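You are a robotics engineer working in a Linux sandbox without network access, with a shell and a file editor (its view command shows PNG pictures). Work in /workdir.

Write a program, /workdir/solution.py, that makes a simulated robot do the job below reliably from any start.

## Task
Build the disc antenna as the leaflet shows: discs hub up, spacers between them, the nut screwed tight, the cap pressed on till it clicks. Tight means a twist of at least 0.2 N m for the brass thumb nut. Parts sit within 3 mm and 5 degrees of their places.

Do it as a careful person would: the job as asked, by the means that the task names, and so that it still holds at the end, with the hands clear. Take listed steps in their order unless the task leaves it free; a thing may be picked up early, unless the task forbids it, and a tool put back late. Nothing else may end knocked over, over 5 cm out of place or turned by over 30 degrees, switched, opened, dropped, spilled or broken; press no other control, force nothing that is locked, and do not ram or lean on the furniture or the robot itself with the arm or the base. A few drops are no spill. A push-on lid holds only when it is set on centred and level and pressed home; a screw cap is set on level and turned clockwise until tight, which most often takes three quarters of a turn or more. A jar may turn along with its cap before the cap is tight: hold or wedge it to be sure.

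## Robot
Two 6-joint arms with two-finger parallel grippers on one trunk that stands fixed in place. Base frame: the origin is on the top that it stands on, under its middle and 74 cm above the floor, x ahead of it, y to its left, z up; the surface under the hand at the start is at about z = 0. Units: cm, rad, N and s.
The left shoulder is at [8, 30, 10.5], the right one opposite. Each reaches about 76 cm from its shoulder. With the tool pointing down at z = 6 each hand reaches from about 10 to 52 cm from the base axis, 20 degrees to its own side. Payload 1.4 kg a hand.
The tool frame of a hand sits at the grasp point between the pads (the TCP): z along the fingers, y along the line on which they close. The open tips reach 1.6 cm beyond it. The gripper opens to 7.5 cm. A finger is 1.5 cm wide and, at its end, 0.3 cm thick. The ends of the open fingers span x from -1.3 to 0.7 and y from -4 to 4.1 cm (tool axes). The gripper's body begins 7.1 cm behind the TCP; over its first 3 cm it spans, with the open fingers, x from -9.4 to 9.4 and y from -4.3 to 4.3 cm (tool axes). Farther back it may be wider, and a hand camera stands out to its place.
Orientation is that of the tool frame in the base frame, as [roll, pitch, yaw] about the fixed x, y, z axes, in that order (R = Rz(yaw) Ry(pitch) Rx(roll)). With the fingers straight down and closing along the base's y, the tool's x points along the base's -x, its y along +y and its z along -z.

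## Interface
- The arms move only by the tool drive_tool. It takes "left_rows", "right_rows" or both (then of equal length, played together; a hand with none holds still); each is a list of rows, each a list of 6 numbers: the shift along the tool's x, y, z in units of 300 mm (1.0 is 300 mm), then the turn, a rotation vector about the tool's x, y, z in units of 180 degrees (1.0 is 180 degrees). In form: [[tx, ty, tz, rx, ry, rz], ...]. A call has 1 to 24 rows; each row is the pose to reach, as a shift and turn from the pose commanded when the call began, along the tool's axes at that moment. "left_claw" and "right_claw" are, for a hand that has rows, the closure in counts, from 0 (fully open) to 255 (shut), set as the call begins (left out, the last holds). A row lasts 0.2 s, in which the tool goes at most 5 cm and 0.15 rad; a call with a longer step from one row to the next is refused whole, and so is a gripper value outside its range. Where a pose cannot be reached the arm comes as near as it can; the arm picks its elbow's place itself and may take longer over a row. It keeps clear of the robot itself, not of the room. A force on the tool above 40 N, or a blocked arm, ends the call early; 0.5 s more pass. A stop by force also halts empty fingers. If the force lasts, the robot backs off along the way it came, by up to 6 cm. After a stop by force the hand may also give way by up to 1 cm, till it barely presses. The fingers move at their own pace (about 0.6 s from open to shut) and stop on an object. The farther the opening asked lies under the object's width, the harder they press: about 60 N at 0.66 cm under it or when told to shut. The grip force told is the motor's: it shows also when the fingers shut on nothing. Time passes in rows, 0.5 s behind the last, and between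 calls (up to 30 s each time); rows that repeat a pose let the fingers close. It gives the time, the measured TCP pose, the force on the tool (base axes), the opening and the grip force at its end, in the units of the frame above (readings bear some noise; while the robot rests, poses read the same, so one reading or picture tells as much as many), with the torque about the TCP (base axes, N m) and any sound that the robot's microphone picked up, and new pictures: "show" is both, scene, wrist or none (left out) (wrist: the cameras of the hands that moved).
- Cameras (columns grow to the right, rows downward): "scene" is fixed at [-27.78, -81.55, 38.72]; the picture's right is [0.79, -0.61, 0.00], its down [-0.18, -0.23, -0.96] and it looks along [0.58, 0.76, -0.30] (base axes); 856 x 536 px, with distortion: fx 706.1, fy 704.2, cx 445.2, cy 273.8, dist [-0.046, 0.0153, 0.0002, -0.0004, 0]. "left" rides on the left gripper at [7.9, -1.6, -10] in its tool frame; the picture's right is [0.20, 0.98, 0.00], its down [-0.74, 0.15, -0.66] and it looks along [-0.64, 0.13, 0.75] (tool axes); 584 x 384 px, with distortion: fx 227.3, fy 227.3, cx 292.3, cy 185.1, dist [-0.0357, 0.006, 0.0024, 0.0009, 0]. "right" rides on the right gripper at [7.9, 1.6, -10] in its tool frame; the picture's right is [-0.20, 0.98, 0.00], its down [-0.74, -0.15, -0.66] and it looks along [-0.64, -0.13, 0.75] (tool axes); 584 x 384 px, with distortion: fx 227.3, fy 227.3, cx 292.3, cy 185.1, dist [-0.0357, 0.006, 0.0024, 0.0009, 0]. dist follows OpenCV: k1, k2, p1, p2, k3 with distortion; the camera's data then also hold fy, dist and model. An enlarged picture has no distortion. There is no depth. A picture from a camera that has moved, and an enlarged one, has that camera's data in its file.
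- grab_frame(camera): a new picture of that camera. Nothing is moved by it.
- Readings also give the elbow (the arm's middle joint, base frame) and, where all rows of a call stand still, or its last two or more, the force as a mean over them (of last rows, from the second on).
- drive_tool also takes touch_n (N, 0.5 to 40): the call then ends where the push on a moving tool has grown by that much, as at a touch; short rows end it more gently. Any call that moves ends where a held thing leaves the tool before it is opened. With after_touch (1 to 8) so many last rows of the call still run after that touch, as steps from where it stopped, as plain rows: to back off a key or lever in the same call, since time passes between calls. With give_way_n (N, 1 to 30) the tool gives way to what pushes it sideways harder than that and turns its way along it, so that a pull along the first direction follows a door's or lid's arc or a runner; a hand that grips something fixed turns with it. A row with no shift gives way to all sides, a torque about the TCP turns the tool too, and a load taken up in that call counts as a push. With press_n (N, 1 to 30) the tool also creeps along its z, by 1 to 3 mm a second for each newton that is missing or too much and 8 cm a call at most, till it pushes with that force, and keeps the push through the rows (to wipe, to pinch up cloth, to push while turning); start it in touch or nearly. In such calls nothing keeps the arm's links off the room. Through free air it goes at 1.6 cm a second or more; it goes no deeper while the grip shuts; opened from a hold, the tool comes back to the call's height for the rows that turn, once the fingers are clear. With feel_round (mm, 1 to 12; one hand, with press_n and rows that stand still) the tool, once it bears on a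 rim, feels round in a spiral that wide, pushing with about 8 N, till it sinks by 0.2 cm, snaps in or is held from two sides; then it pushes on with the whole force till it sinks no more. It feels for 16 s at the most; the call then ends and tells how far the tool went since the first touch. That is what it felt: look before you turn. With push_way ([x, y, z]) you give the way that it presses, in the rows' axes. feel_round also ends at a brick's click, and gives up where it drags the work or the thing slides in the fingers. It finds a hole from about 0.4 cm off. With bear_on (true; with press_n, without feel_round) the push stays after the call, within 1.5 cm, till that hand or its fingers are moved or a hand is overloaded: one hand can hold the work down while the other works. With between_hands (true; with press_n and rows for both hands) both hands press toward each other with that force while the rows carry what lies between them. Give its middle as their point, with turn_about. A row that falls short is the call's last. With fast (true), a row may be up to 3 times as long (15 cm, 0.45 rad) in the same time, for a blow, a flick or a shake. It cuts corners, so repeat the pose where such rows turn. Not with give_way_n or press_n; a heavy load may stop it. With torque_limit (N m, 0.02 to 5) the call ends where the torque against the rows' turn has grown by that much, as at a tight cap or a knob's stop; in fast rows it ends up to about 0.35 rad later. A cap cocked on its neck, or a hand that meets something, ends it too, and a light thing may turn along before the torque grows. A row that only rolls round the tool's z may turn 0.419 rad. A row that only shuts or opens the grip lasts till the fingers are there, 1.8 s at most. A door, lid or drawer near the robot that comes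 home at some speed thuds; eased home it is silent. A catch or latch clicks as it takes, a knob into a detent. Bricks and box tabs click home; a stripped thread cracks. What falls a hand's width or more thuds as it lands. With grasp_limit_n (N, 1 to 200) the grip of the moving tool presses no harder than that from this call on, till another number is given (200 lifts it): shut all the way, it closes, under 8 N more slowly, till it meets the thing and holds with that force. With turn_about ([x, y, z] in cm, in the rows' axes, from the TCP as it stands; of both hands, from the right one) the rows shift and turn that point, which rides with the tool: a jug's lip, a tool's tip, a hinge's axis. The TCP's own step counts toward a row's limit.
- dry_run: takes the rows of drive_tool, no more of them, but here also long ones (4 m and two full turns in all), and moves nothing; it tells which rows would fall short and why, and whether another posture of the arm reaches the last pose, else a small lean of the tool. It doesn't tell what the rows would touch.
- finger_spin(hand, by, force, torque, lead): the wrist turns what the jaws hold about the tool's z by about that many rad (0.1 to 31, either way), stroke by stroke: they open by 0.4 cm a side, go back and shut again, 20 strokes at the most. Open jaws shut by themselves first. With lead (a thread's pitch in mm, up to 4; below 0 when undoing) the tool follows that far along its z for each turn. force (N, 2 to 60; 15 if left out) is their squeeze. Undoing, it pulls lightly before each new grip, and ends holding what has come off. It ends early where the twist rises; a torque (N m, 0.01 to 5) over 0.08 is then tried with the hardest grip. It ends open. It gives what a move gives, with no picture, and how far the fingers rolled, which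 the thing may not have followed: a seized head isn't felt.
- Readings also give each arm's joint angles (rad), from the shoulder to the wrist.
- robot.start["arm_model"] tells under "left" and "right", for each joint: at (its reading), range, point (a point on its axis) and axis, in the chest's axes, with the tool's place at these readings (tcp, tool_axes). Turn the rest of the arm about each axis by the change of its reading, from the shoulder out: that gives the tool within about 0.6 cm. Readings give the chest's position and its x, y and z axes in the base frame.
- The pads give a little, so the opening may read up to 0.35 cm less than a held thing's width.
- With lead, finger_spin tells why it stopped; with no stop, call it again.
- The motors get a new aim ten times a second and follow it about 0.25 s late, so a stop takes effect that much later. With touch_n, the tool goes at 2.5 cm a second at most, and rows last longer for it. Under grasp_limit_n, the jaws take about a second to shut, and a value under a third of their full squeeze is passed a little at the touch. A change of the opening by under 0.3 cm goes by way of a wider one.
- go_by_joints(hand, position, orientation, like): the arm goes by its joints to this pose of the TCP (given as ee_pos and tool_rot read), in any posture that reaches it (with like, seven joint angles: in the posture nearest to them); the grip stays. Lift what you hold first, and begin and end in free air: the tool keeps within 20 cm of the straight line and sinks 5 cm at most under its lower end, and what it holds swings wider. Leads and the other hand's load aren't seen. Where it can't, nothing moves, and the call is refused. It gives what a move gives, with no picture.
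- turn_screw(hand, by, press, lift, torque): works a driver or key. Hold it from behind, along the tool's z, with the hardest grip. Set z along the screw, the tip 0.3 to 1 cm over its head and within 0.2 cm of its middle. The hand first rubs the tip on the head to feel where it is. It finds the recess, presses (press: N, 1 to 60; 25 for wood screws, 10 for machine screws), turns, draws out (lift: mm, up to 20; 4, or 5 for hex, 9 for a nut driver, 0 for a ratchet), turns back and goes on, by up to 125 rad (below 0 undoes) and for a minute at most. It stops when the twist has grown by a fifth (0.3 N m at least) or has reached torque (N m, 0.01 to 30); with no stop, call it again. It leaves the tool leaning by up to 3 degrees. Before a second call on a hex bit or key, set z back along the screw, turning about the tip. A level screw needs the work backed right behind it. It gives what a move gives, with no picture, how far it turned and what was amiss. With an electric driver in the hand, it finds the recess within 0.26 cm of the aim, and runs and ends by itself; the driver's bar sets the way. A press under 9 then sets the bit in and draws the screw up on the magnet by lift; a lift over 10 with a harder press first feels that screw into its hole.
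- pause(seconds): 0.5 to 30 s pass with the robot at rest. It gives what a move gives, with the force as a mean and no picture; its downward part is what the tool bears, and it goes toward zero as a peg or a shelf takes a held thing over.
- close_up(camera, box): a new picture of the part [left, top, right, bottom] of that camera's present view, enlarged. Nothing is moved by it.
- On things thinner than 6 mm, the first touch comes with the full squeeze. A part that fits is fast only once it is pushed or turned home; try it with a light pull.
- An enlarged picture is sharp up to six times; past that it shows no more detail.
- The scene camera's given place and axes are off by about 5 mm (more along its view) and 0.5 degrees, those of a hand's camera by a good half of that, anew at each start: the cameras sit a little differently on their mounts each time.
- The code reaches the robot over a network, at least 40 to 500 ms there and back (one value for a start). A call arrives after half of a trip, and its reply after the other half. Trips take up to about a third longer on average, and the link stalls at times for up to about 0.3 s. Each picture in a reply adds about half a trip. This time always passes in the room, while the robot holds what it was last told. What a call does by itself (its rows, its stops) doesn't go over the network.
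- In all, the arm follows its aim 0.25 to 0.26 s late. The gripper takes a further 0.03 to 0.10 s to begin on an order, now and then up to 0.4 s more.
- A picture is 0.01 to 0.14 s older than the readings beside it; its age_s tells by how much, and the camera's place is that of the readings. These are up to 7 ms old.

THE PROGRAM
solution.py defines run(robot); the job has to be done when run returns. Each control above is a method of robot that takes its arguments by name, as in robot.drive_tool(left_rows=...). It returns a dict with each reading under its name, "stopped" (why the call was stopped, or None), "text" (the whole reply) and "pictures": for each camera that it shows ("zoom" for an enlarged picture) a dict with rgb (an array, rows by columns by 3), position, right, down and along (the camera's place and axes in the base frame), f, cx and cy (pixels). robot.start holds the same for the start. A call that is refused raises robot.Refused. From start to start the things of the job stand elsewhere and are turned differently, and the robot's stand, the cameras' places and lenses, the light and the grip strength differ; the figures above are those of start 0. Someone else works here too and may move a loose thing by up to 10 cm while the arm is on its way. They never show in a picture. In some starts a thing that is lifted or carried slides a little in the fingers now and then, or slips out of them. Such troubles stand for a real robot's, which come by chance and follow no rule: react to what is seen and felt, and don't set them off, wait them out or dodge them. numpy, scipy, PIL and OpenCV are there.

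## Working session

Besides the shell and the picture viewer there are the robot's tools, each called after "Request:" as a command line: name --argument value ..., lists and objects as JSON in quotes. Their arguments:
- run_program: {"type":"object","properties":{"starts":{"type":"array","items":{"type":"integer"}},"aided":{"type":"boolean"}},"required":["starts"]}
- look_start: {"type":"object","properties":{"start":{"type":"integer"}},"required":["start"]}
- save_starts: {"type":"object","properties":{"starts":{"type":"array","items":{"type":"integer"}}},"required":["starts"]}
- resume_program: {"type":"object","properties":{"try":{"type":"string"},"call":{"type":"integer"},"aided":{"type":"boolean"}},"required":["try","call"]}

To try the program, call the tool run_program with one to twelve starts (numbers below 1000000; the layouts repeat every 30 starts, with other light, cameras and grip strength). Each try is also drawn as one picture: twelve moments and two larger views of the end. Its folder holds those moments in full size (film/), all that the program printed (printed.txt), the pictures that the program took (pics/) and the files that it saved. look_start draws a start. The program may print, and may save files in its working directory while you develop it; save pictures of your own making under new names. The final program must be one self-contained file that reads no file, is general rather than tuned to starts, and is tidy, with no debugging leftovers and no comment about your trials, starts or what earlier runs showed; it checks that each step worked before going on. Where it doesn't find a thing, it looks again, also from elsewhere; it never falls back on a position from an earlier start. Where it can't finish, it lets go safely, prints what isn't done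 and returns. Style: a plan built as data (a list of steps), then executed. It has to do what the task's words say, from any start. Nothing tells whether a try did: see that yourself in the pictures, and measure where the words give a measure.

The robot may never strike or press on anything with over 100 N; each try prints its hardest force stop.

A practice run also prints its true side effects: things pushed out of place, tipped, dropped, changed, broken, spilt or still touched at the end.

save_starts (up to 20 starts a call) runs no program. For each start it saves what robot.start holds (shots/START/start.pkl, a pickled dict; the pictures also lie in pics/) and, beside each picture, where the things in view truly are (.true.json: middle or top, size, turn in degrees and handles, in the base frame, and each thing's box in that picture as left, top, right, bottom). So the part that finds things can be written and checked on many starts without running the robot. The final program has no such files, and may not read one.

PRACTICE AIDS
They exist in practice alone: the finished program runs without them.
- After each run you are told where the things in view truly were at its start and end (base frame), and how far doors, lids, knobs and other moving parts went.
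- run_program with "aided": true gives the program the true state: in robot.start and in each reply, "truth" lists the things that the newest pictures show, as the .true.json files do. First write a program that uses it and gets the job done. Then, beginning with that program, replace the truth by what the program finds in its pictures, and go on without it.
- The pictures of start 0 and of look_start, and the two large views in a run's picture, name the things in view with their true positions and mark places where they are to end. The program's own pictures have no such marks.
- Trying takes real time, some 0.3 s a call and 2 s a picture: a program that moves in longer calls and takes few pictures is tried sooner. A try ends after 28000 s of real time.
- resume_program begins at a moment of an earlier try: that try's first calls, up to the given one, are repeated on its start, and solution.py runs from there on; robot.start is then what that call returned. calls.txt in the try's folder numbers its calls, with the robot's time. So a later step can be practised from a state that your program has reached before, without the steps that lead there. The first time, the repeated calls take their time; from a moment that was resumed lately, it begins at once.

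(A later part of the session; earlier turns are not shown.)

View /tmp/m.png

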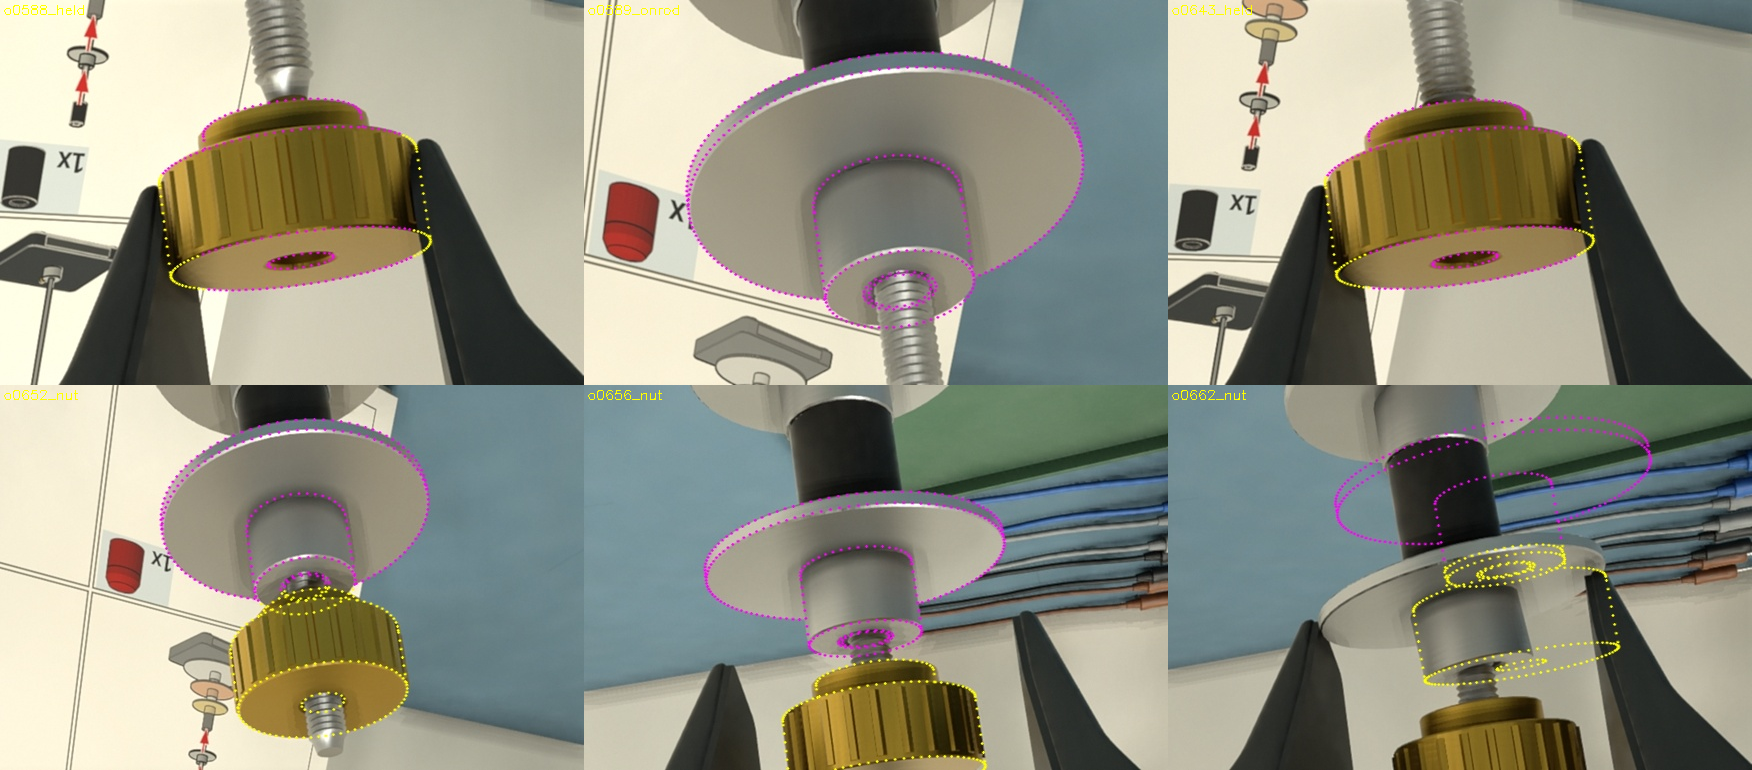

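```bash
cd /workdir && wc -l src/*.py dev/hook.py && cat mk.sh && cat src/a_geom.py
```

```text
  341 src/a_geom.py
  238 src/b_shapes.py
  270 src/c_arm.py
  650 src/d_job.py
   76 dev/hook.py
 1575 total
#!/bin/bash
# mk.sh [dev tail files...]; with none, the final program
cd /workdir
if [ $# = 0 ]; then cat src/*.py | grep -v '# DEBUG$' > solution.py; else cat src/*.py "$@" > solution.py; fi
python -m pyflakes solution.py 2>/dev/null; python -m py_compile solution.py && rm -rf __pycache__
import cv2
import numpy as np
from scipy import ndimage
from scipy.spatial.transform import Rotation

UP = np.array([0.0, 0.0, 1.0])
DEG = np.pi / 180
norm, inverse = np.linalg.norm, np.linalg.inv


# ---------------------------------------------------------------- geometry

def unit(v):
    return v / norm(v, axis=-1, keepdims=True)


def spin(rotvec):
    return cv2.Rodrigues(np.asarray(rotvec, float))[0]


def rotvec(R):
    return Rotation.from_matrix(R).as_rotvec()


def swing(a, b):
    """The shortest turn that takes the direction a to b."""
    c = np.cross(a, b)
    return spin(c * np.arctan2(norm(c), a @ b) / max(norm(c), 1e-12))


def angle(a, b):
    return np.arctan2(norm(np.cross(a, b)), a @ b)


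def upright_frame(axis):
    return swing(UP, axis) if axis[2] > -0.999999 else np.diag([1.0, -1.0, -1.0])


def heading(azimuth):
    return np.array([np.cos(azimuth), np.sin(azimuth), 0.0])


def at_level(point, z):
    return np.r_[point[:2], z]


def leaning(azimuth, lean):
    """Tool axes for fingers that point down and lean toward an azimuth, closing level."""
    return spin(UP * azimuth) @ spin([0, -lean, 0]) @ np.diag([-1.0, 1.0, -1.0])


def pose_of(position, axes):
    pose = np.eye(4)
    pose[:3, :3], pose[:3, 3] = axes, position
    return pose


def carry(pose, points):
    return np.asarray(points) @ pose[:3, :3].T + pose[:3, 3]


def shifted(pose, shift):
    return pose_of(pose[:3, 3] + shift, pose[:3, :3])


def turn_about(point, turn):
    return pose_of(point - turn @ point, turn)


def gap_between(a, b):
    """The shift and the turn, in base axes, that take pose a to pose b."""
    return np.r_[b[:3, 3] - a[:3, 3], rotvec(b[:3, :3] @ a[:3, :3].T)]


def nudged(pose, gap):
    return pose_of(pose[:3, 3] + gap[:3], spin(gap[3:]) @ pose[:3, :3])


def line(start, end, step, turn):
    """Poses from after start up to end, at most a step and a turn apart."""
    gap = gap_between(start, end)
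    count = int(max(norm(gap[:3]) / step, norm(gap[3:]) / turn)) + 1
    return [nudged(start, gap * (i + 1) / count) for i in range(count)]


def room_beside(balls, posts):
    """The least gap between balls (x, y, z, radius) and upright posts (x, y, radius, top)."""
    balls, posts = balls[:, None], np.reshape(posts, (-1, 4))
    return (np.hypot(np.maximum(norm(balls[..., :2] - posts[:, :2], axis=2) - posts[:, 2], 0),
                     np.maximum(balls[..., 2] - posts[:, 3], 0)) - balls[..., 3]).min(initial=99.0)


def room_between(balls, others):
    return (norm(balls[:, None, :3] - others[:, :3], axis=2) - balls[:, 3:] - others[:, 3]).min()


# ---------------------------------------------------------------- finding shapes in pictures

class View:
    """A picture with its camera, placed in some frame."""

    def __init__(self, picture, eye, axes):
        self.picture, self.eye, self.axes = picture, eye, axes
        self.rgb = picture["rgb"].astype(np.float32)
        self.size = np.array(self.rgb.shape[1::-1])
        self.focal = np.array([picture["f"], picture.get("fy", picture["f"])])
        self.centre = np.array([picture["cx"], picture["cy"]])
        self.dist = np.asarray(picture.get("dist", np.zeros(5)), float)
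        self.blocked = np.zeros(self.rgb.shape[:2], np.float32)

    def bend(self, xy):
        k1, k2, p1, p2, k3 = self.dist
        x, y = xy[..., 0], xy[..., 1]
        r2 = np.minimum(x * x + y * y, 4.0)
        radial = 1 + r2 * (k1 + r2 * (k2 + r2 * k3))
        return np.stack([x * radial + 2 * p1 * x * y + p2 * (r2 + 2 * x * x),
                         y * radial + 2 * p2 * x * y + p1 * (r2 + 2 * y * y)], -1)

    def project(self, points):
        local = (np.asarray(points) - self.eye) @ self.axes
        return self.bend(local[..., :2] / np.maximum(local[..., 2:], 0.1)) * self.focal + self.centre

    def rays(self, pixels):
        seen = (np.asarray(pixels, float) - self.centre) / self.focal
        xy = seen
        for _ in range(5):
            xy = xy + seen - self.bend(xy)
        return unit(np.concatenate([xy, np.ones_like(xy[..., :1])], -1)) @ self.axes.T

    def on_level(self, pixels, z):
        rays = self.rays(pixels)
        return self.eye + rays * (z - self.eye[2]) / np.minimum(rays[..., 2:], -0.02)

    def inside(self, pixels, margin=0):
        return np.all((pixels >= margin) & (pixels <= self.size - 1 - margin), -1)

    def clear(self, pixels, margin=0):
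        return self.inside(pixels, margin) & (sample(self.blocked, pixels) == 0)

    def cover(self, bodies):
        """The part of the picture that convex bodies, each given by its points, take up."""
        mask = np.zeros(self.rgb.shape[:2], np.uint8)
        for body in bodies:
            pixels = np.clip(self.project(body), -3000, 3000)
            cv2.fillConvexPoly(mask, cv2.convexHull(np.int32(pixels * 16)), 1, shift=4)
        return mask

    def block(self, bodies, margin=3):
        """Leave out of every search what these bodies hide."""
        self.blocked[cv2.dilate(self.cover(bodies), np.ones((2 * margin + 1,) * 2, np.uint8)) > 0] = 1

    def scale(self, point):
        """Pixels to the centimetre at a point."""
        return self.focal[0] / max((point - self.eye) @ self.axes[:, 2], 0.1)


def sample(image, pixels):
    flat = pixels.reshape(len(pixels), -1, 2).astype(np.float32)
    values = cv2.remap(image, flat, None, cv2.INTER_LINEAR, borderMode=cv2.BORDER_REPLICATE)
    return values.reshape(pixels.shape[:-1] + image.shape[2:])


class Solid:
    """A turned part: cones (radius below, radius above, from, to) and further rings (radius, height)."""

    def __init__(self, cones, rings=(), rims=True):
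        self.cones = cones
        self.rings = sorted(set(rings) | {rim for c in cones for rim in ((c[0], c[2]), (c[1], c[3])) if rims})
        self.radius = max(max(c[:2]) for c in cones)
        self.height = max(c[3] for c in cones)
        self.middle = (self.height + min(c[2] for c in cones)) / 2

    def hides(self, points, eye):
        """Which points, in the part's own axes, lie behind or in it."""
        way = eye - points
        way[:, 2] = np.where(np.abs(way[:, 2]) < 1e-6, 1e-6, way[:, 2])
        nearest = -(points[:, :2] * way[:, :2]).sum(1) / np.maximum((way[:, :2] ** 2).sum(1), 1e-9)
        hidden = np.zeros(len(points), bool)
        for r0, r1, z0, z1 in self.cones:
            a, b = (z0 + 0.002 - points[:, 2]) / way[:, 2], (z1 - 0.002 - points[:, 2]) / way[:, 2]
            first, last = np.maximum(np.minimum(a, b), 0), np.maximum(a, b)
            for t in (first, last, np.clip(nearest, first, last)):
                p = points + way * t[:, None]
                radius = r0 + (r1 - r0) * (p[:, 2] - z0) / (z1 - z0)
                hidden |= (last > first) & (norm(p[:, :2], axis=1) < radius - 0.002)
        return hidden

    def edges(self, base, axis, eye, step):
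        """Visible edge points about a step apart, and their directions."""
        frame = upright_frame(axis)
        eye = (eye - base) @ frame
        facing = np.arctan2(eye[1], eye[0])
        arcs = [(r, z, np.linspace(0, 2 * np.pi, int(np.clip(2 * np.pi * r / step, 16, 200)), endpoint=False))
                for r, z in self.rings]
        points = [np.c_[r * np.cos(a), r * np.sin(a), 0 * a + z] for r, z, a in arcs]
        ways = [np.c_[-np.sin(a), np.cos(a), 0 * a] for _, _, a in arcs]
        for r0, r1, z0, z1 in self.cones:
            at_eye = (r0 + (r1 - r0) * (eye[2] - z0) / (z1 - z0)) / max(norm(eye[:2]), 1e-6)
            count = int((z1 - z0) / step)
            if abs(at_eye) < 1 and count:
                t = (np.arange(count)[:, None] + 0.5) / count
                for side in (-1, 1):
                    out = heading(facing + side * np.arccos(at_eye))
                    low, high = out * r0 + UP * z0, out * r1 + UP * z1
                    points.append(low + (high - low) * t)
                    ways.append(np.tile(unit(high - low), (count, 1)))
        points, ways = np.vstack(points), np.vstack(ways)
        seen = ~self.hides(points, eye)
        return base + points[seen] @ frame.T, ways[seen] @ frame.T

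    def bodies(self, base, axis):
        ring = np.array([heading(a) for a in np.arange(40) * np.pi / 20])
        return [base + np.vstack([ring * r0 + UP * z0, ring * r1 + UP * z1]) @ upright_frame(axis).T
                for r0, r1, z0, z1 in self.cones]


def edge_candidates(image, pixels, normals, reach):
    """For each pixel, the offsets along its normal at which the picture has edges, and their strength."""
    steps = np.arange(-reach - 1, reach + 1.01, 0.5)
    along = np.array([-1.5, 0, 1.5])[:, None] * (normals[:, None, None, ::-1] * [1, -1])
    cuts = sample(image, pixels[:, None, None] + steps[:, None, None] * normals[:, None, None] + along).mean(2)
    slope = norm(ndimage.gaussian_filter1d(cuts, 1.4, axis=1, order=1, mode="nearest"), axis=2) * 2
    before, here, after = slope[:, :-2], slope[:, 1:-1], slope[:, 2:]
    peak = (here > before) & (here >= after)
    offsets = steps[1:-1] + 0.25 * (before - after) / np.minimum(before - 2 * here + after, -1e-6)
    strength = np.where(peak & (here > 1.5), (here - 1.5) / (np.abs(here) + 6.0), 0)
    best = np.argsort(-strength, 1)[:, :6]
    return np.take_along_axis(offsets, best, 1), np.take_along_axis(strength, best, 1)


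def rigid_slopes(view, points, ways, pivot):
    """Pixels and normals of edge points, and their shift along the normal for a small rigid motion."""
    pixels = view.project(points)
    normals = unit(view.project(points + 0.01 * ways) - pixels + 1e-9)[:, ::-1] * [1, -1]
    shift = np.stack([((view.project(points + 0.01 * e) - pixels) * normals).sum(1) * 100
                      for e in np.eye(3)], 1)
    return pixels, normals, np.hstack([shift, np.cross(points - pivot, shift)])


def settle_edges(slopes, offsets, strength, prior, pull, start, widths):
    """Soft matching of model edges to picture edges, ever narrower; gives the motion and its certainty."""
    motion = start
    for width in widths:
        for _ in range(3):
            miss = offsets - (slopes @ motion)[:, None]
            odds = strength * np.exp(-0.5 * (miss / width) ** 2)
            share = odds / (odds.sum(1, keepdims=True) + 0.08)
            weight = share.sum(1) / (3 * width) ** 2
            certainty = (slopes.T * weight) @ slopes
            motion = np.linalg.solve(certainty + prior,
                                     slopes.T @ (share * offsets).sum(1) / (3 * width) ** 2 + prior @ pull)
    miss = offsets - (slopes @ motion)[:, None]
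    support = (np.minimum(strength / 0.4, 1) * np.exp(-0.5 * (miss / 1.0) ** 2)).max(1)
    return motion, certainty, support


class Fit:
    """Where a part is: the middle of its underside, its axis, and the share of its edges that were found."""

    def __init__(self, base, axis, score=0.0, certainty=None):
        self.base, self.axis, self.score, self.certainty = base, axis, score, certainty

    def carried(self, pose):
        return Fit(carry(pose, self.base), pose[:3, :3] @ self.axis, self.score)


def nodding(view, base, axis):
    """The motion in which a part tips toward the camera."""
    return np.r_[0, 0, 0, unit(np.cross(axis, view.eye - base))]


def fit_solid(view, solid, base, axis, shift_sd, turn_sd, reach, nod_sd=np.inf):
    """Lay a part's edges on those of the picture, starting at most reach pixels off."""
    nod = nodding(view, base, axis) / nod_sd
    prior = np.diag(1 / np.r_[np.ones(3) * shift_sd, np.ones(3) * turn_sd] ** 2) + np.outer(nod, nod)
    middle = first_middle = base + axis * solid.middle
    first_axis, fit = axis, Fit(base, axis)
    for reach in (reach, max(reach / 2, 3), 3):
        points, ways = solid.edges(fit.base, fit.axis, view.eye, 4 / view.scale(middle))
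        pixels, normals, slopes = rigid_slopes(view, points, ways, middle)
        usable = view.clear(pixels, 3)
        if usable.sum() < 12:
            return Fit(base, axis)
        offsets, strength = edge_candidates(view.rgb, pixels[usable], normals[usable], reach)
        motion, certainty, support = settle_edges(
            slopes[usable], offsets, strength, prior, np.r_[first_middle - middle, np.cross(fit.axis, first_axis)],
            np.zeros(6), np.geomspace(reach / 2, 0.6, 5))
        middle, new_axis = middle + motion[:3], spin(motion[3:]) @ fit.axis
        fit = Fit(middle - new_axis * solid.middle, new_axis, support.mean(), certainty)
    return fit


def edge_field(image):
    """The direction of the picture's edges as a doubled angle, of length one where they are strong."""
    smooth = cv2.GaussianBlur(image, (0, 0), 1.0)
    gx, gy = cv2.Sobel(smooth, -1, 1, 0) / 8, cv2.Sobel(smooth, -1, 0, 1) / 8
    xx, yy, xy = (gx * gx).sum(2), (gy * gy).sum(2), (gx * gy).sum(2)
    return np.dstack([xx - yy, 2 * xy]) / (xx + yy + 12)[..., None]


def likely_places(view, solid, base, axis, spread, count=3):
    """Slide a part's outline over the picture, nearer and farther too, up to spread cm from a guess."""
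    middle = base + axis * solid.middle
    scale, distance = view.scale(middle), norm(middle - view.eye)
    shrink = max(1.0, solid.radius * scale / 45)
    field = edge_field(cv2.resize(view.rgb, None, fx=1 / shrink, fy=1 / shrink, interpolation=cv2.INTER_AREA))
    field *= 1 - cv2.resize(view.blocked, field.shape[1::-1])[..., None]
    reach = int(spread * scale / shrink) + 2
    margin = 2 * reach + 1
    field = np.pad(field, ((margin, margin), (margin, margin), (0, 0)))
    extent = max(2 * solid.radius, 2 * (solid.height - solid.middle)) * scale / shrink
    steps = int(spread / distance * extent / 4)
    found = []
    for depth in distance + np.arange(-steps, steps + 1) * 4 * distance / extent:
        centre = view.eye + unit(middle - view.eye) * depth
        points, ways = solid.edges(centre - axis * solid.middle, axis, view.eye, 4 * shrink / scale)
        pixels = view.project(points)
        way = unit(view.project(points + 0.01 * ways) - pixels + 1e-9)
        doubled = np.float32(np.c_[way[:, 1] ** 2 - way[:, 0] ** 2, -2 * way[:, 0] * way[:, 1]])
        corners = np.int32(np.round((pixels + 0.5) / shrink - 0.5)) + margin - reach
        usable = np.all((corners >= 0) & (corners + margin <= field.shape[1::-1]), 1)
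        score = np.zeros((margin, margin), np.float32)
        for (x, y), direction in zip(corners[usable], doubled[usable]):
            score += field[y:y + margin, x:x + margin] @ direction / len(points)
        for _ in range(count):
            _, best, _, (x, y) = cv2.minMaxLoc(score)
            pixel = view.project(centre) + np.array([x - reach, y - reach]) * shrink
            found.append((best, pixel, view.eye + view.rays(pixel) * depth - axis * solid.middle))
            cv2.circle(score, (x, y), 5, -1, -1)
    places = []
    for _, pixel, place in sorted(found, key=lambda f: -f[0]):
        if len(places) < count and all(norm(pixel - p) > 5 * shrink for p, _ in places):
            places.append((pixel, place))
    return [place for _, place in places], 5 * shrink


def find_solid(view, solid, base, axis, spread, turn_sd):
    """The best fit of a part within spread cm of a guess."""
    places, reach = likely_places(view, solid, base, axis, spread)
    return max((fit_solid(view, solid, place, axis, 1.0, turn_sd, reach) for place in places),
               key=lambda fit: fit.score)
```

```bash
cd /workdir && cat src/b_shapes.py
```

```text
# ---------------------------------------------------------------- the rod and the fingers

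GROOVES = -0.26 - 0.1 * np.arange(27)
THREAD_END = -2.985
SHAFT = Solid([(0.295, 0.295, -2.95, -0.35)], rims=False)
ROD_END = Solid([(0.295, 0.295, -2.95, -0.3), (0.24, 0.195, -0.3, 0.0)], [(0.195, 0.0)], rims=False)


def match_thread(view, fit, spread, step):
    """Shift a rod along itself and along the view until its grooves and their ends meet the picture's."""
    tip, axis = fit.base, fit.axis
    toward = unit(np.cross(np.cross(axis, view.eye - tip), axis))
    a = np.linspace(-0.7, 0.7, 21)[:, None]
    heights = np.arange(-3.6 - spread, 0.6 + spread, 0.004)
    pixels = view.project(tip + heights[:, None, None] * axis
                          + 0.28 * (toward * np.cos(a) + np.cross(axis, toward) * np.sin(a)))
    seen = view.clear(pixels, 1).all(1)
    light = np.log(sample(view.rgb, pixels).sum(-1) + 30).mean(1)
    dark = ndimage.gaussian_filter1d(light, 10) - light
    dip = dark - (np.roll(dark, 12) + np.roll(dark, -12)) / 2
    groove, end = (np.tanh(dip / 0.04) - 0.4) * seen, 2 * np.tanh(dark / 0.25) * seen
    front = tip + 0.26 * toward + axis * SHAFT.middle
    stretch = np.exp(np.arange(-spread, spread, step) / norm(front - view.eye))[:, None, None]
    shift = np.arange(-spread, spread, step / 4)[:, None]

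    def total(values, places):
        return np.interp(SHAFT.middle + shift + (places - SHAFT.middle) / stretch, heights, values).sum(2)

    score = total(groove, GROOVES) + total(end, np.array([THREAD_END]))
    i, j = np.unravel_index(score.argmax(), score.shape)
    moved = view.eye + (front + axis * shift[j, 0] - view.eye) * stretch[i, 0, 0]
    return Fit(tip + moved - front, axis, score[i, j])


def find_rod(view, tip, axis, spread):
    """The threaded end of the rod within spread cm of a guess, or None. The fit's base is the rod's tip.

    The grooves tell the range, given how the rod tips toward the camera; that is left as guessed.
    """
    def sides(place, shift_sd):
        return fit_solid(view, SHAFT, place, axis, shift_sd, 3 * DEG, 8, 0.02 * DEG)

    places, _ = likely_places(view, ROD_END, tip, axis, spread, 5)
    rough = max((match_thread(view, sides(place, 0.2), spread + 0.3, 0.04) for place in places), key=lambda f: f.score)
    outline = sides(rough.base, 0.08)
    fit = match_thread(view, outline, 0.35, 0.01)
    if fit.score < 4 or outline.score < 0.35:
        return None
    sight = view.eye - fit.base - fit.axis * ROD_END.middle
    side = nodding(view, fit.base, fit.axis)[3:]
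    slips = np.array([np.r_[sight / np.tan(angle(sight, fit.axis)), side] * 5 * DEG,
                      np.r_[0, 0, 0, np.cross(side, fit.axis)] * 0.2 * DEG, np.r_[0, 0, 0, fit.axis],
                      np.r_[unit(sight) * 0.04, 0, 0, 0], np.r_[side * 0.02, 0, 0, 0], np.r_[fit.axis * 0.08, 0, 0, 0]])
    fit.certainty = inverse(slips.T @ slips)
    return fit


class Fingertip:
    """The outline of a finger's end, from the middle of its pad, in tool axes."""

    radius, middle, height = 0.4, 0.8, 1.6
    LINES = np.array([[[0.59, 0, 1.55], [-0.46, 0, 1.57]], [[-0.46, 0, 1.57], [-1.4, 0, 0.57]],
                      [[0.64, 0.262, 1.49], [0.68, 0.51, 0.0]], [[0.59, 0.01, 1.55], [0.59, 0.24, 1.56]]])
    SECTIONS = [(1.57, -0.46, 0.65, 0.29), (-0.6, -2.5, 0.8, 0.65), (-3.5, -5.5, 1.0, 1.8), (-6.5, -9.4, 1.2, 2.7)]

    def __init__(self, side):
        self.mirror = np.array([1.0, side, 1.0])

    def edges(self, base, axis, eye, step):
        points, ways = [], []
        for a, b in self.LINES * self.mirror:
            t = np.linspace(0.1, 0.9, 3 + int(norm(b - a) / step))[:, None]
            points.append(base + a + (b - a) * t)
            ways.append(unit(b - a) + 0 * t)
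        return np.vstack(points), np.vstack(ways)

    def pad(self, width):
        return np.array([0.0, width / 2, 0.0]) * self.mirror

    def bodies(self, width):
        cuts = [[[x, y, z] for x in (back, front) for y in (0, thick)] for z, back, front, thick in self.SECTIONS]
        return [np.array(a + b) * self.mirror + self.pad(width) for a, b in zip(cuts, cuts[1:])]


FINGERS = (Fingertip(1), Fingertip(-1))
RAIL = np.array([[x, y, z] for x in (-9.4, 1.2) for y in (-4.8, 4.8) for z in (-5.6, -11.0)])
PAD_CORNER = np.array([0.59, 0.0, 1.55])
FINGER_BALLS = [(0.0, 0.15, 1.1, 0.5), (-0.6, 0.3, -0.4, 1.1), (-0.5, 0.7, -2.5, 1.4), (-3.0, 0.7, -2.7, 1.4),
                (-0.5, 1.2, -5.3, 1.8), (-4.2, 1.2, -5.5, 1.8), (-7.8, 1.2, -6.0, 1.8)]
BODY_BALLS = ([(x, y, -8.6, 2.2) for x in (-0.8, -4.3, -7.8) for y in (-3, 0, 3)]
              + [(-4.3, 0, z, 3.3) for z in (-12, -15, -18)])
CAMERA_BALLS = [(8.7, -10.9, 1.7), (6.0, -11.5, 1.0), (3.0, -12.0, 1.2)]


# ---------------------------------------------------------------- the parts

class Kind:
    """A kind of part: its shape and colour, the diameter that is gripped, and how low the fingers reach on it."""

    def __init__(self, name, solid, colour, width, grip_level, axis_sd):
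        self.name, self.solid, self.colour = name, solid, colour
        self.width, self.grip_level, self.axis_sd = width, grip_level, axis_sd * DEG


def disc(name, radius, colour):
    solid = Solid([(radius, radius, 0, 0.15), (0.79, 0.79, 0.15, 1.19)], [(0.33, 1.19), (0.385, 1.19)])
    return Kind(name, solid, colour, 1.58, 0.3, 0.2)


LARGE_DISC = disc("large silver disc", 4.8, "pale")
COPPER_DISC = disc("copper disc", 3.4, "copper")
GOLD_DISC = disc("gold disc", 2.7, "gold")
SMALL_DISC = disc("small silver disc", 2.1, "pale")
WHITE_SPACER = Kind("white spacer", Solid([(0.75, 0.75, 0, 1.09)], [(0.36, 1.09)]), "pale", 1.5, 0.2, 1.5)
BLACK_SPACER = Kind("black spacer", Solid([(0.745, 0.745, 0, 2.0)], [(0.39, 2.0)]), "black", 1.5, 0.8, 1.0)
NUT = Kind("brass thumb nut", Solid([(0.8, 0.8, 0, 0.45), (1.297, 1.297, 0.45, 1.4)], [(0.33, 1.4)]),
           "gold", 2.6, 0.35, 1.0)
CAP = Kind("red cap", Solid([(0.7, 0.7, 0, 1.3), (0.7, 0.52, 1.3, 1.575)], [(0.7, 0.03), (0.7, 1.025), (0.52, 1.575)],
                            rims=False), "red", 1.4, 0.45, 4.0)
KINDS = (LARGE_DISC, COPPER_DISC, GOLD_DISC, SMALL_DISC, WHITE_SPACER, BLACK_SPACER, NUT, CAP)
PEG = Solid([(0.25, 0.25, 0, 0.55), (0.25, 0.16, 0.55, 0.7)], [(0.25, 0), (0.16, 0.7)], rims=False)

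TRAY_FLOOR, FOOT_SIDE, FOOT_TOP, COLLAR_TOP, ROD_TOP = 0.4, 11.0, 1.5, 2.6, 20.7
BENCH_HALF = 55.0


def pegs_beside(view, solid, base):
    """The tray's pegs next to a part, as posts measured from that part."""
    view.block(solid.bodies(base, UP), 6)
    places, reach = likely_places(view, PEG, base, UP, solid.radius + 2.2, 6)
    middle = UP * PEG.middle
    fits = [fit_solid(view, PEG, view.on_level(view.project(place + middle), (base + middle)[2]) - middle, UP,
                      0.15, 0.01, reach) for place in places]
    return [(*(fit.base - base)[:2], PEG.radius, PEG.height) for fit in fits
            if fit.score > 0.42 and 0.27 < norm(fit.base - base) - solid.radius < 2.5]


def hand_grey(view):
    """The colour in which the grey rail of the hand shows in a whole picture."""
    return view.rgb[335:375, 230:350].reshape(-1, 3).mean(0) + 3


def colour_masks(rgb, grey, seen):
    """Sort pixels by colour."""
    rgb = rgb + 3
    red = np.log(rgb[..., 0] / rgb[..., 1] * grey[1] / grey[0])
    blue = np.log(rgb[..., 2] / rgb[..., 1] * grey[1] / grey[2])
    bench = red < -0.13
    light = rgb[..., 1] / np.median(rgb[..., 1][seen & bench] if (seen & bench).any() else rgb[..., 1])
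    warm = ~bench & (red - blue > 0.36)
    plain = ~bench & ~warm
    masks = {"pale": plain & (light > 0.85), "black": (plain & (light < 0.95)) | (~warm & (light < 0.45)),
             "red": warm & (red > 0.3) & (blue > -0.45 * red), "gold": warm & (blue < -1.8 * red),
             "copper": warm & (blue <= -0.45 * red) & (blue >= -1.8 * red),
             "tray": bench & (blue < 0.02), "table": bench & (blue >= 0.02)}
    return {name: mask & seen for name, mask in masks.items()}


class Map:
    """A whole picture laid out on a level plane, sorted by colour."""

    CORNER, SIZE, CELL = np.array([-2.0, -66.0]), (64, 132), 0.125

    def __init__(self, view, level):
        self.view, self.level = view, level
        grid = self.place(np.stack(np.indices([int(n / self.CELL) for n in self.SIZE]), -1))
        pixels = view.project(grid)
        way = grid - view.eye
        self.seen = view.clear(pixels, 2) & (way @ view.axes[:, 2] > 0.5 * norm(way, axis=-1)) & (
            norm(way, axis=-1) < 2.6 * view.eye[2] + 5)
        self.masks = colour_masks(sample(view.rgb, pixels), hand_grey(view), self.seen)

    def place(self, cells):
        return np.concatenate([self.CORNER + cells * self.CELL, 0 * cells[..., :1] + self.level], -1)

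    def share(self, mask, point, *radii):
        """How much of some circles round a point lies in a mask."""
        rings = np.array([[point + heading(a) * r for a in np.arange(24) * np.pi / 12] for r in radii])
        return sample(np.float32(mask), ((rings[..., :2] - self.CORNER) / self.CELL)[..., ::-1]).mean()

    def blots(self, mask):
        """The middles and radii of the round patches of a mask."""
        mask = ndimage.binary_closing(mask, iterations=1)
        holes, count = ndimage.label(~mask)
        mask |= (np.bincount(holes.ravel(), minlength=count + 1) * self.CELL ** 2 < 3.0)[holes]
        depth = cv2.GaussianBlur(cv2.distanceTransform(np.uint8(mask), cv2.DIST_L2, 5), (0, 0), 1.0) * self.CELL
        cells = np.argwhere((depth == ndimage.maximum_filter(depth, 9)) & (depth > 0.4) & (depth < 7))
        blots = []
        for cell in sorted(cells, key=lambda c: -depth[tuple(c)]):
            if all(norm(self.place(cell) - point) > radius + 0.5 for point, radius in blots):
                blots.append((self.place(cell), depth[tuple(cell)] + 0.06))
        return blots

    def sightings(self):
        """What may be parts: (how doubtful, kind, where its underside would be), the surest first."""
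        found = []
        patches = [(colour, self.masks[colour]) for colour in sorted({kind.colour for kind in KINDS})]
        patches += [("pale", self.masks["pale"] | self.masks["table"]),
                    ("any", self.seen & ~self.masks["tray"] & ~self.masks["table"])]
        for colour, mask in patches:
            for point, radius in self.blots(mask):
                same, tray, table = (self.share(m, point, 1.3 * radius + 0.6, 1.3 * radius + 1.3) for m in (
                    mask, self.masks["tray"], self.masks["table"]))
                floor = TRAY_FLOOR if tray > table else 0.0
                pixel = self.view.project(point)
                base = at_level(self.view.on_level(pixel, floor + (0.15 if radius > 1.7 else 0.8)), floor)
                for kind in KINDS:
                    misfit = abs(radius - kind.solid.radius) / (0.22 + 0.15 * kind.solid.radius)
                    doubt = misfit + 4 * same + 3 * (1 - tray - table) + 0.6 * table + 0.5 * (colour == "any")
                    if (kind.colour == colour or colour == "any" and kind.solid.radius > 1) and misfit < 1.5:
                        found.append((doubt, kind, base))
        sightings = []
        for doubt, kind, base in sorted(found, key=lambda f: f[0]):
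            if doubt < 2.5 and not any(norm(base - place) < 1.4 if other is kind else
                                       norm(base - place) < other.solid.radius - 1.5 * kind.solid.radius
                                       for _, other, place in sightings):
                sightings.append((doubt, kind, base))
        return sightings

    def foot(self):
        """How well the best dark square on the bench fits the antenna's foot, and its middle."""
        shrink = 4
        size = (self.seen.shape[1] // shrink, self.seen.shape[0] // shrink)
        dark, bench = (cv2.resize(np.float32(mask), size, interpolation=cv2.INTER_AREA) for mask in (
            self.masks["black"], self.masks["table"] | self.masks["tray"]))
        offsets = (np.stack(np.indices((41, 41)), -1) - 20) * shrink * self.CELL
        best = (0.0, None)
        for yaw in np.arange(0, 90, 7.5) * DEG:
            out = np.abs(offsets @ spin(UP * yaw)[:2, :2]).max(-1) - FOOT_SIDE / 2
            rim, around = np.float32((out < 0) & (out > -1.5)), np.float32((out > 0.5) & (out < 2.0))
            score = (cv2.filter2D(dark - bench, -1, rim / rim.sum(), borderType=cv2.BORDER_CONSTANT)
                     + cv2.filter2D(bench - dark, -1, around / around.sum(), borderType=cv2.BORDER_CONSTANT)) / 2
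            _, top, _, (column, row) = cv2.minMaxLoc(score)
            if top > best[0]:
                best = (top, self.place((np.array([row, column]) + 0.5) * shrink - 0.5))
        return best
```

```bash
cd /workdir && cat src/c_arm.py
```

```text
# ---------------------------------------------------------------- the arms

class Trouble(Exception):
    """A step did not work out; the message says what was seen or felt."""


class Chain:
    """The kinematics of an arm's six joints."""

    def __init__(self, model, chest):
        self.used = [i for i, axis in enumerate(model["axis"]) if norm(axis) > 0.5]
        self.at, self.limits = np.array(model["at"])[self.used], np.array(model["range"])[self.used]
        self.points = np.array(model["point"])[self.used] + chest
        self.axes = unit(np.array(model["axis"])[self.used])
        self.tool = pose_of(np.array(model["tcp"]) + chest, spin(rotvec(np.array(model["tool_axes"]).T)))

    def place(self, joints):
        """The axes of the joints, a point on each, and the tool's pose."""
        link, axes, points = np.eye(4), [], []
        for axis, point, turn in zip(self.axes, self.points, joints - self.at):
            axes.append(link[:3, :3] @ axis)
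            points.append(carry(link, point))
            link = link @ turn_about(point, spin(axis * turn))
        return np.array(axes), np.array(points), link @ self.tool

    def solve(self, pose, joints, spare=0.0):
        """The joint angles that come nearest to a pose, and whether they reach it."""
        weight = np.array([1, 1, 1, 20, 20, 20.0])
        for _ in range(30):
            axes, points, tool = self.place(joints)
            miss = gap_between(tool, pose) * weight
            slopes = np.hstack([np.cross(axes, tool[:3, 3] - points), axes]) * weight
            step = np.linalg.solve(slopes @ slopes.T + 0.3 * np.eye(6), slopes @ miss)
            before, joints = joints, np.clip(joints + step / max(1, np.abs(step).max() / 0.4),
                                             self.limits[:, 0] + spare, self.limits[:, 1] - spare)
            if norm(joints - before) < 1e-4:
                break
        return joints, norm(miss) < 0.05


class Arm:
    """An arm with its camera. Poses are those on the table, as far as the arm has learnt its own errors.

    One filter holds these errors, each in units of its likely size, and last the place of the rod.
    """

    PLAY = np.array([0.08, 0.15, 0.2, 0.62, 0.45, 0.5]) * DEG

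    def __init__(self, robot, side):
        self.robot, self.side, self.sign = robot, side, 1 if side == "left" else -1
        self.chain = Chain(robot.start["arm_model"][side], np.array(robot.start["chest position"]))
        self.root = self.chain.points[0] * [1, 1, 0]
        self.read(robot.start)
        self.order, self.aim, self.push, self.droop = self.reading, self.joints, np.zeros(6), np.zeros(6)
        count = len(self.error_modes(self.joints)[0]) + 2
        self.errors, self.doubt = np.zeros(count), np.eye(count)
        self.lens = robot.start["pictures"][side]
        self.mount = inverse(self.reading) @ self.camera_pose(self.lens)
        self.mount_shift = np.zeros(3)
        self.load = self.held = self.taken_from = None

    def read(self, reply):
        self.reply = reply
        self.reading = pose_of(reply[self.side + "_ee_pos"],
                               Rotation.from_euler("xyz", reply[self.side + "_tool_rot"]).as_matrix())
        self.joints = self.chain.solve(self.reading, np.array(reply[self.side + "_joint angles"])[self.chain.used])[0]
        self.width = reply[self.side + "_width"]

    # -------- learning its errors

    def error_modes(self, joints):
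        """What each error does: a turn, a point on that turn's axis, and a shift.

        The arm stands askew, its joints are offset and sag, the hand sits askew, and up at the rod all is a bit other.
        """
        axes, points, tool = self.chain.place(joints)
        tcp, nothing = tool[:3, 3], np.zeros(3)
        sags = (np.cross(tcp - points, -UP) * axes).sum(1) / 30 * [0, 0.5, 0.5, 0.5, 0, 0]
        raised = np.clip((tcp[2] - 9) / 5, 0, 1) * np.clip((tool[2, 2] + 0.98) / 0.06, 0, 1)
        turns = [(axis * size, self.root) for axis, size in zip(np.eye(3), (0.3, 0.5))]
        for axis, point, offset, sag in zip(axes, points, (0.4, 0.6, 0.8, 1.3, 1.6, 2.5), sags):
            turns += [(axis * offset, point), (axis * sag, point)]
        turns += [(axis * 0.3, tcp) for axis in (*tool[:3, :3].T, axes[3] * raised, np.cross(axes[3], UP) * raised)]
        shifts = [UP * 0.3, UP * 0.12 * raised, *tool[:3, :3].T * 0.15]
        return np.array([(turn * DEG, point, nothing) for turn, point in turns]
                        + [(nothing, nothing, shift) for shift in shifts]).swapaxes(0, 1)

    def correction(self, joints):
        """What takes a pose as it is read to the pose on the table."""
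        turns, points, shifts = self.error_modes(joints)
        total = pose_of(self.errors[:-2] @ shifts, np.eye(3))
        for turn, point in zip(turns * self.errors[:-2, None], points):
            if turn.any():
                total = total @ turn_about(point, spin(turn))
        return total

    @property
    def pose(self):
        return self.correction(self.joints) @ self.reading

    @property
    def rod(self):
        """Where this arm takes the rod's tip to be."""
        return np.r_[self.errors[-2:], ROD_TOP]

    def expect_rod(self, place):
        """Forget where the rod was; it is about here."""
        self.errors[-2:] = place[:2]
        self.doubt[-2:, :] = self.doubt[:, -2:] = 0
        self.doubt[-2:, -2:] = np.eye(2) * 3.0 ** 2

    def allow_creep(self, distance):
        self.doubt[-2:, -2:] += np.eye(2) * distance ** 2

    def learn(self, fit, solid, level, axis_sd=0.0, on_rod=False, level_sd=0.0):
        """Learn from a thing that stands upright at a known level. Gives its fit anew, or None if it doesn't."""
        middle = fit.base + fit.axis * solid.middle
        turns, points, shifts = self.error_modes(self.joints)
        rows = slice(0 if on_rod else 2, 5)
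        slopes = np.vstack([np.c_[np.cross(turns, middle - points) + shifts, turns[:, :2]], -np.eye(5)[:2]]).T[rows]
        miss = np.r_[np.r_[self.rod[:2], level + solid.middle] - middle, np.cross(fit.axis, UP)[:2]][rows]
        blur = inverse(fit.certainty + np.diag([1, 1, 1, 1, 1, 1.0])) + np.diag([0, 0, level_sd, axis_sd, axis_sd, 0]) ** 2
        play = np.diag(np.repeat([0.05, 0.15 * DEG] if on_rod else [0.12, 0.35 * DEG], 3) ** 2)
        pull = np.linalg.solve(slopes @ self.doubt @ slopes.T + (blur + play)[rows, rows],
                               np.c_[miss, slopes @ self.doubt])
        note('      learn', miss * np.array([1, 1, 1, 57.3, 57.3])[rows], 'chi %.1f' % (miss @ pull[:, 0]))  # DEBUG
        if miss @ pull[:, 0] > 35:
            return None
        before = self.correction(self.joints)
        self.errors = self.errors + self.doubt @ slopes.T @ pull[:, 0]
        self.doubt = self.doubt - self.doubt @ slopes.T @ pull[:, 1:]
        motion = blur[:, rows] @ pull[:, 0]
        axis = spin(motion[3:]) @ fit.axis
        return Fit(middle + motion[:3] - axis * solid.middle, axis, fit.score).carried(
            self.correction(self.joints) @ inverse(before))

    # -------- moving

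    def joints_for(self, pose, near=None, spare=0.0):
        """The joint readings at a pose, and whether the arm reaches it with so much to spare."""
        if near is None:
            away = pose[:3, 3] - 15 * pose[:3, 2] - self.root
            near = np.array([np.arctan2(away[1], away[0]), 0.3, 1.4, 0.9, 1.57, 0.0])
        for _ in range(2):
            near, reached = self.chain.solve(inverse(self.correction(near)) @ pose, near, spare)
        return near, reached

    def send(self, orders, opening=None, **limits):
        """Command these poses in turn. Tells whether nothing stopped the arm."""
        if opening is not None:
            limits[self.side + "_claw"] = int(np.clip(round((7.5 - opening) * 34), 0, 255))
        for first in range(0, len(orders), 24):
            steps = [inverse(self.order) @ pose for pose in orders[first:first + 24]]
            rows = [np.r_[step[:3, 3] / 30, rotvec(step[:3, :3]) / np.pi].tolist() for step in steps]
            self.read(self.robot.drive_tool(**{self.side + "_rows": rows}, **limits))
            if self.reply["stopped"] or "out of reach" in self.reply["text"]:
                self.order, self.aim, self.push = self.reading, self.joints, np.zeros(6)
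                return False
            self.order = orders[first:first + 24][-1]
        return True

    def drive(self, path, free, **limits):
        """Go through joint angles, aiming beyond each joint's play. In free air, learn how the joints droop."""
        self.aim = self.joints if free else self.aim
        orders = [self.order]
        for joints in path:
            self.push = np.clip(self.push + (joints - self.aim) / (0.1 * DEG), -1, 1)
            self.aim = joints
            orders += line(orders[-1], self.chain.place(joints + self.PLAY * self.push + self.droop)[2], 4.8, 0.145)
        arrived = self.send(orders[1:] + orders[-1:], **limits)
        if arrived and free:
            self.droop = self.droop + np.clip(0.4 * (self.aim - self.joints), -0.5 * DEG, 0.5 * DEG)
        return arrived

    def move(self, *poses, step=2.0, free=True, **limits):
        """Go in straight lines."""
        path = [self.joints if free else self.aim]
        for pose in poses:
            start = self.correction(path[-1]) @ self.chain.place(path[-1])[2]
            for waypoint in line(start, pose, step, 0.11):
                path.append(self.joints_for(waypoint, path[-1])[0])
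        return self.drive(path[1:], free, **limits)

    def route(self, *poses):
        """Joint angles for a long way, on which the joints turn evenly."""
        path = [self.joints]
        for pose in poses:
            start, goal = path[-1], self.joints_for(pose)[0]
            tools = [self.chain.place(joints)[2] for joints in np.linspace(start, goal, 7)]
            count = 1.2 * sum(norm(gap_between(a, b).reshape(2, 3), axis=1) for a, b in zip(tools, tools[1:]))
            path += list(np.linspace(start, goal, int((count / [4.0, 0.12]).max()) + 2)[1:])
        return path[1:] + path[-1:]

    def grip(self, opening):
        return self.send([self.order] * 4, opening)

    def require(self, arrived):
        if not arrived:
            raise Trouble(f"the {self.side} arm did not get there: {self.reply['stopped'] or 'out of reach'}")

    def bearing(self, point):
        return np.arctan2(*(point - self.root)[1::-1])

    def twist(self, point):
        """The torque on the hand about the upright through a point."""
        lever = (self.pose[:3, 3] - point) / 100
        return self.reply[self.side + "_wrist_torque"][2] + np.cross(lever, self.reply[self.side + "_force"])[2]

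    def balls(self, joints, width):
        """Balls that cover the hand with what it holds, and balls that cover the forearm."""
        hand = [(x, side * (y + width / 2), z, radius) for x, y, z, radius in FINGER_BALLS for side in (1, -1)]
        hand += BODY_BALLS + [(x, -0.2 * self.sign * x, z, radius) for x, z, radius in CAMERA_BALLS]
        if self.load:
            ring = np.array([heading(a) for a in np.arange(8) * np.pi / 4]) @ upright_frame(self.held.axis).T
            hand += [(*point, 0.6) for point in self.held.base + ring * (self.load.solid.radius - 0.4)]
        _, points, tool = self.chain.place(joints)
        hand = np.vstack([np.c_[carry(tool, np.array(hand)[:, :3]), np.array(hand)[:, 3]], (*points[4], 5.0)])
        forearm = np.c_[np.linspace(points[2], points[3], 7), np.full(7, 4.0)]
        correction = self.correction(joints)
        return [np.c_[carry(correction, balls[:, :3]), balls[:, 3]] for balls in (hand, forearm)]

    # -------- looking

    @staticmethod
    def camera_pose(picture):
        axes = np.array([picture["right"], picture["down"], picture["along"]], float).T
        return pose_of(picture["position"], spin(rotvec(axes)))

    def view(self, picture, tool):
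        camera = shifted(tool @ self.mount, -tool[:3, :3] @ self.mount_shift)
        view = View(picture, camera[:3, 3], camera[:3, :3])
        view.tool = tool
        return view

    def placed(self, picture, fingers=True):
        view = self.view(picture, self.correction(self.joints) @ self.camera_pose(picture) @ inverse(self.mount))
        if fingers:
            view.block([carry(view.tool, body) for body in [RAIL] + FINGERS[0].bodies(self.width)
                        + FINGERS[1].bodies(self.width)])
        return view

    def look(self):
        return self.placed(self.robot.grab_frame(camera=self.side)["pictures"][self.side])

    def look_at(self, points, margin, fingers=True):
        """An enlarged picture of these points and so many cm around them."""
        wide = self.view(self.lens, self.pose)
        pixels = wide.project(points)
        border = margin * wide.scale(np.mean(points, 0))
        low, high = pixels.min(0) - border, pixels.max(0) + border
        size = wide.size * np.clip(((high - low) / wide.size).max(), 1 / 6, 1)
        corner = np.clip((low + high - size) / 2, 0, wide.size - size)
        box = [int(round(v)) for v in (*corner, *(corner + size))]
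        return self.placed(self.robot.close_up(camera=self.side, box=box)["pictures"]["zoom"], fingers)

    def find_own_fingers(self):
        """Measure where the camera sits against the open fingers. Tells whether both were seen well."""
        certainty, pull = np.eye(3) / 0.3 ** 2, np.zeros(3)
        for finger in FINGERS:
            pad = finger.pad(self.width)
            picture = self.look_at(carry(self.pose, [pad + [0, 0, 0.9]]), 0, fingers=False).picture
            fit = find_solid(self.view(picture, np.eye(4)), finger, pad, UP, 1.1, 1e-3)
            if fit.score < 0.7:
                return False
            certainty += fit.certainty[:3, :3]
            pull += fit.certainty[:3, :3] @ (fit.base - pad)
        self.mount_shift = self.mount_shift + np.linalg.solve(certainty, pull)
        return True
```

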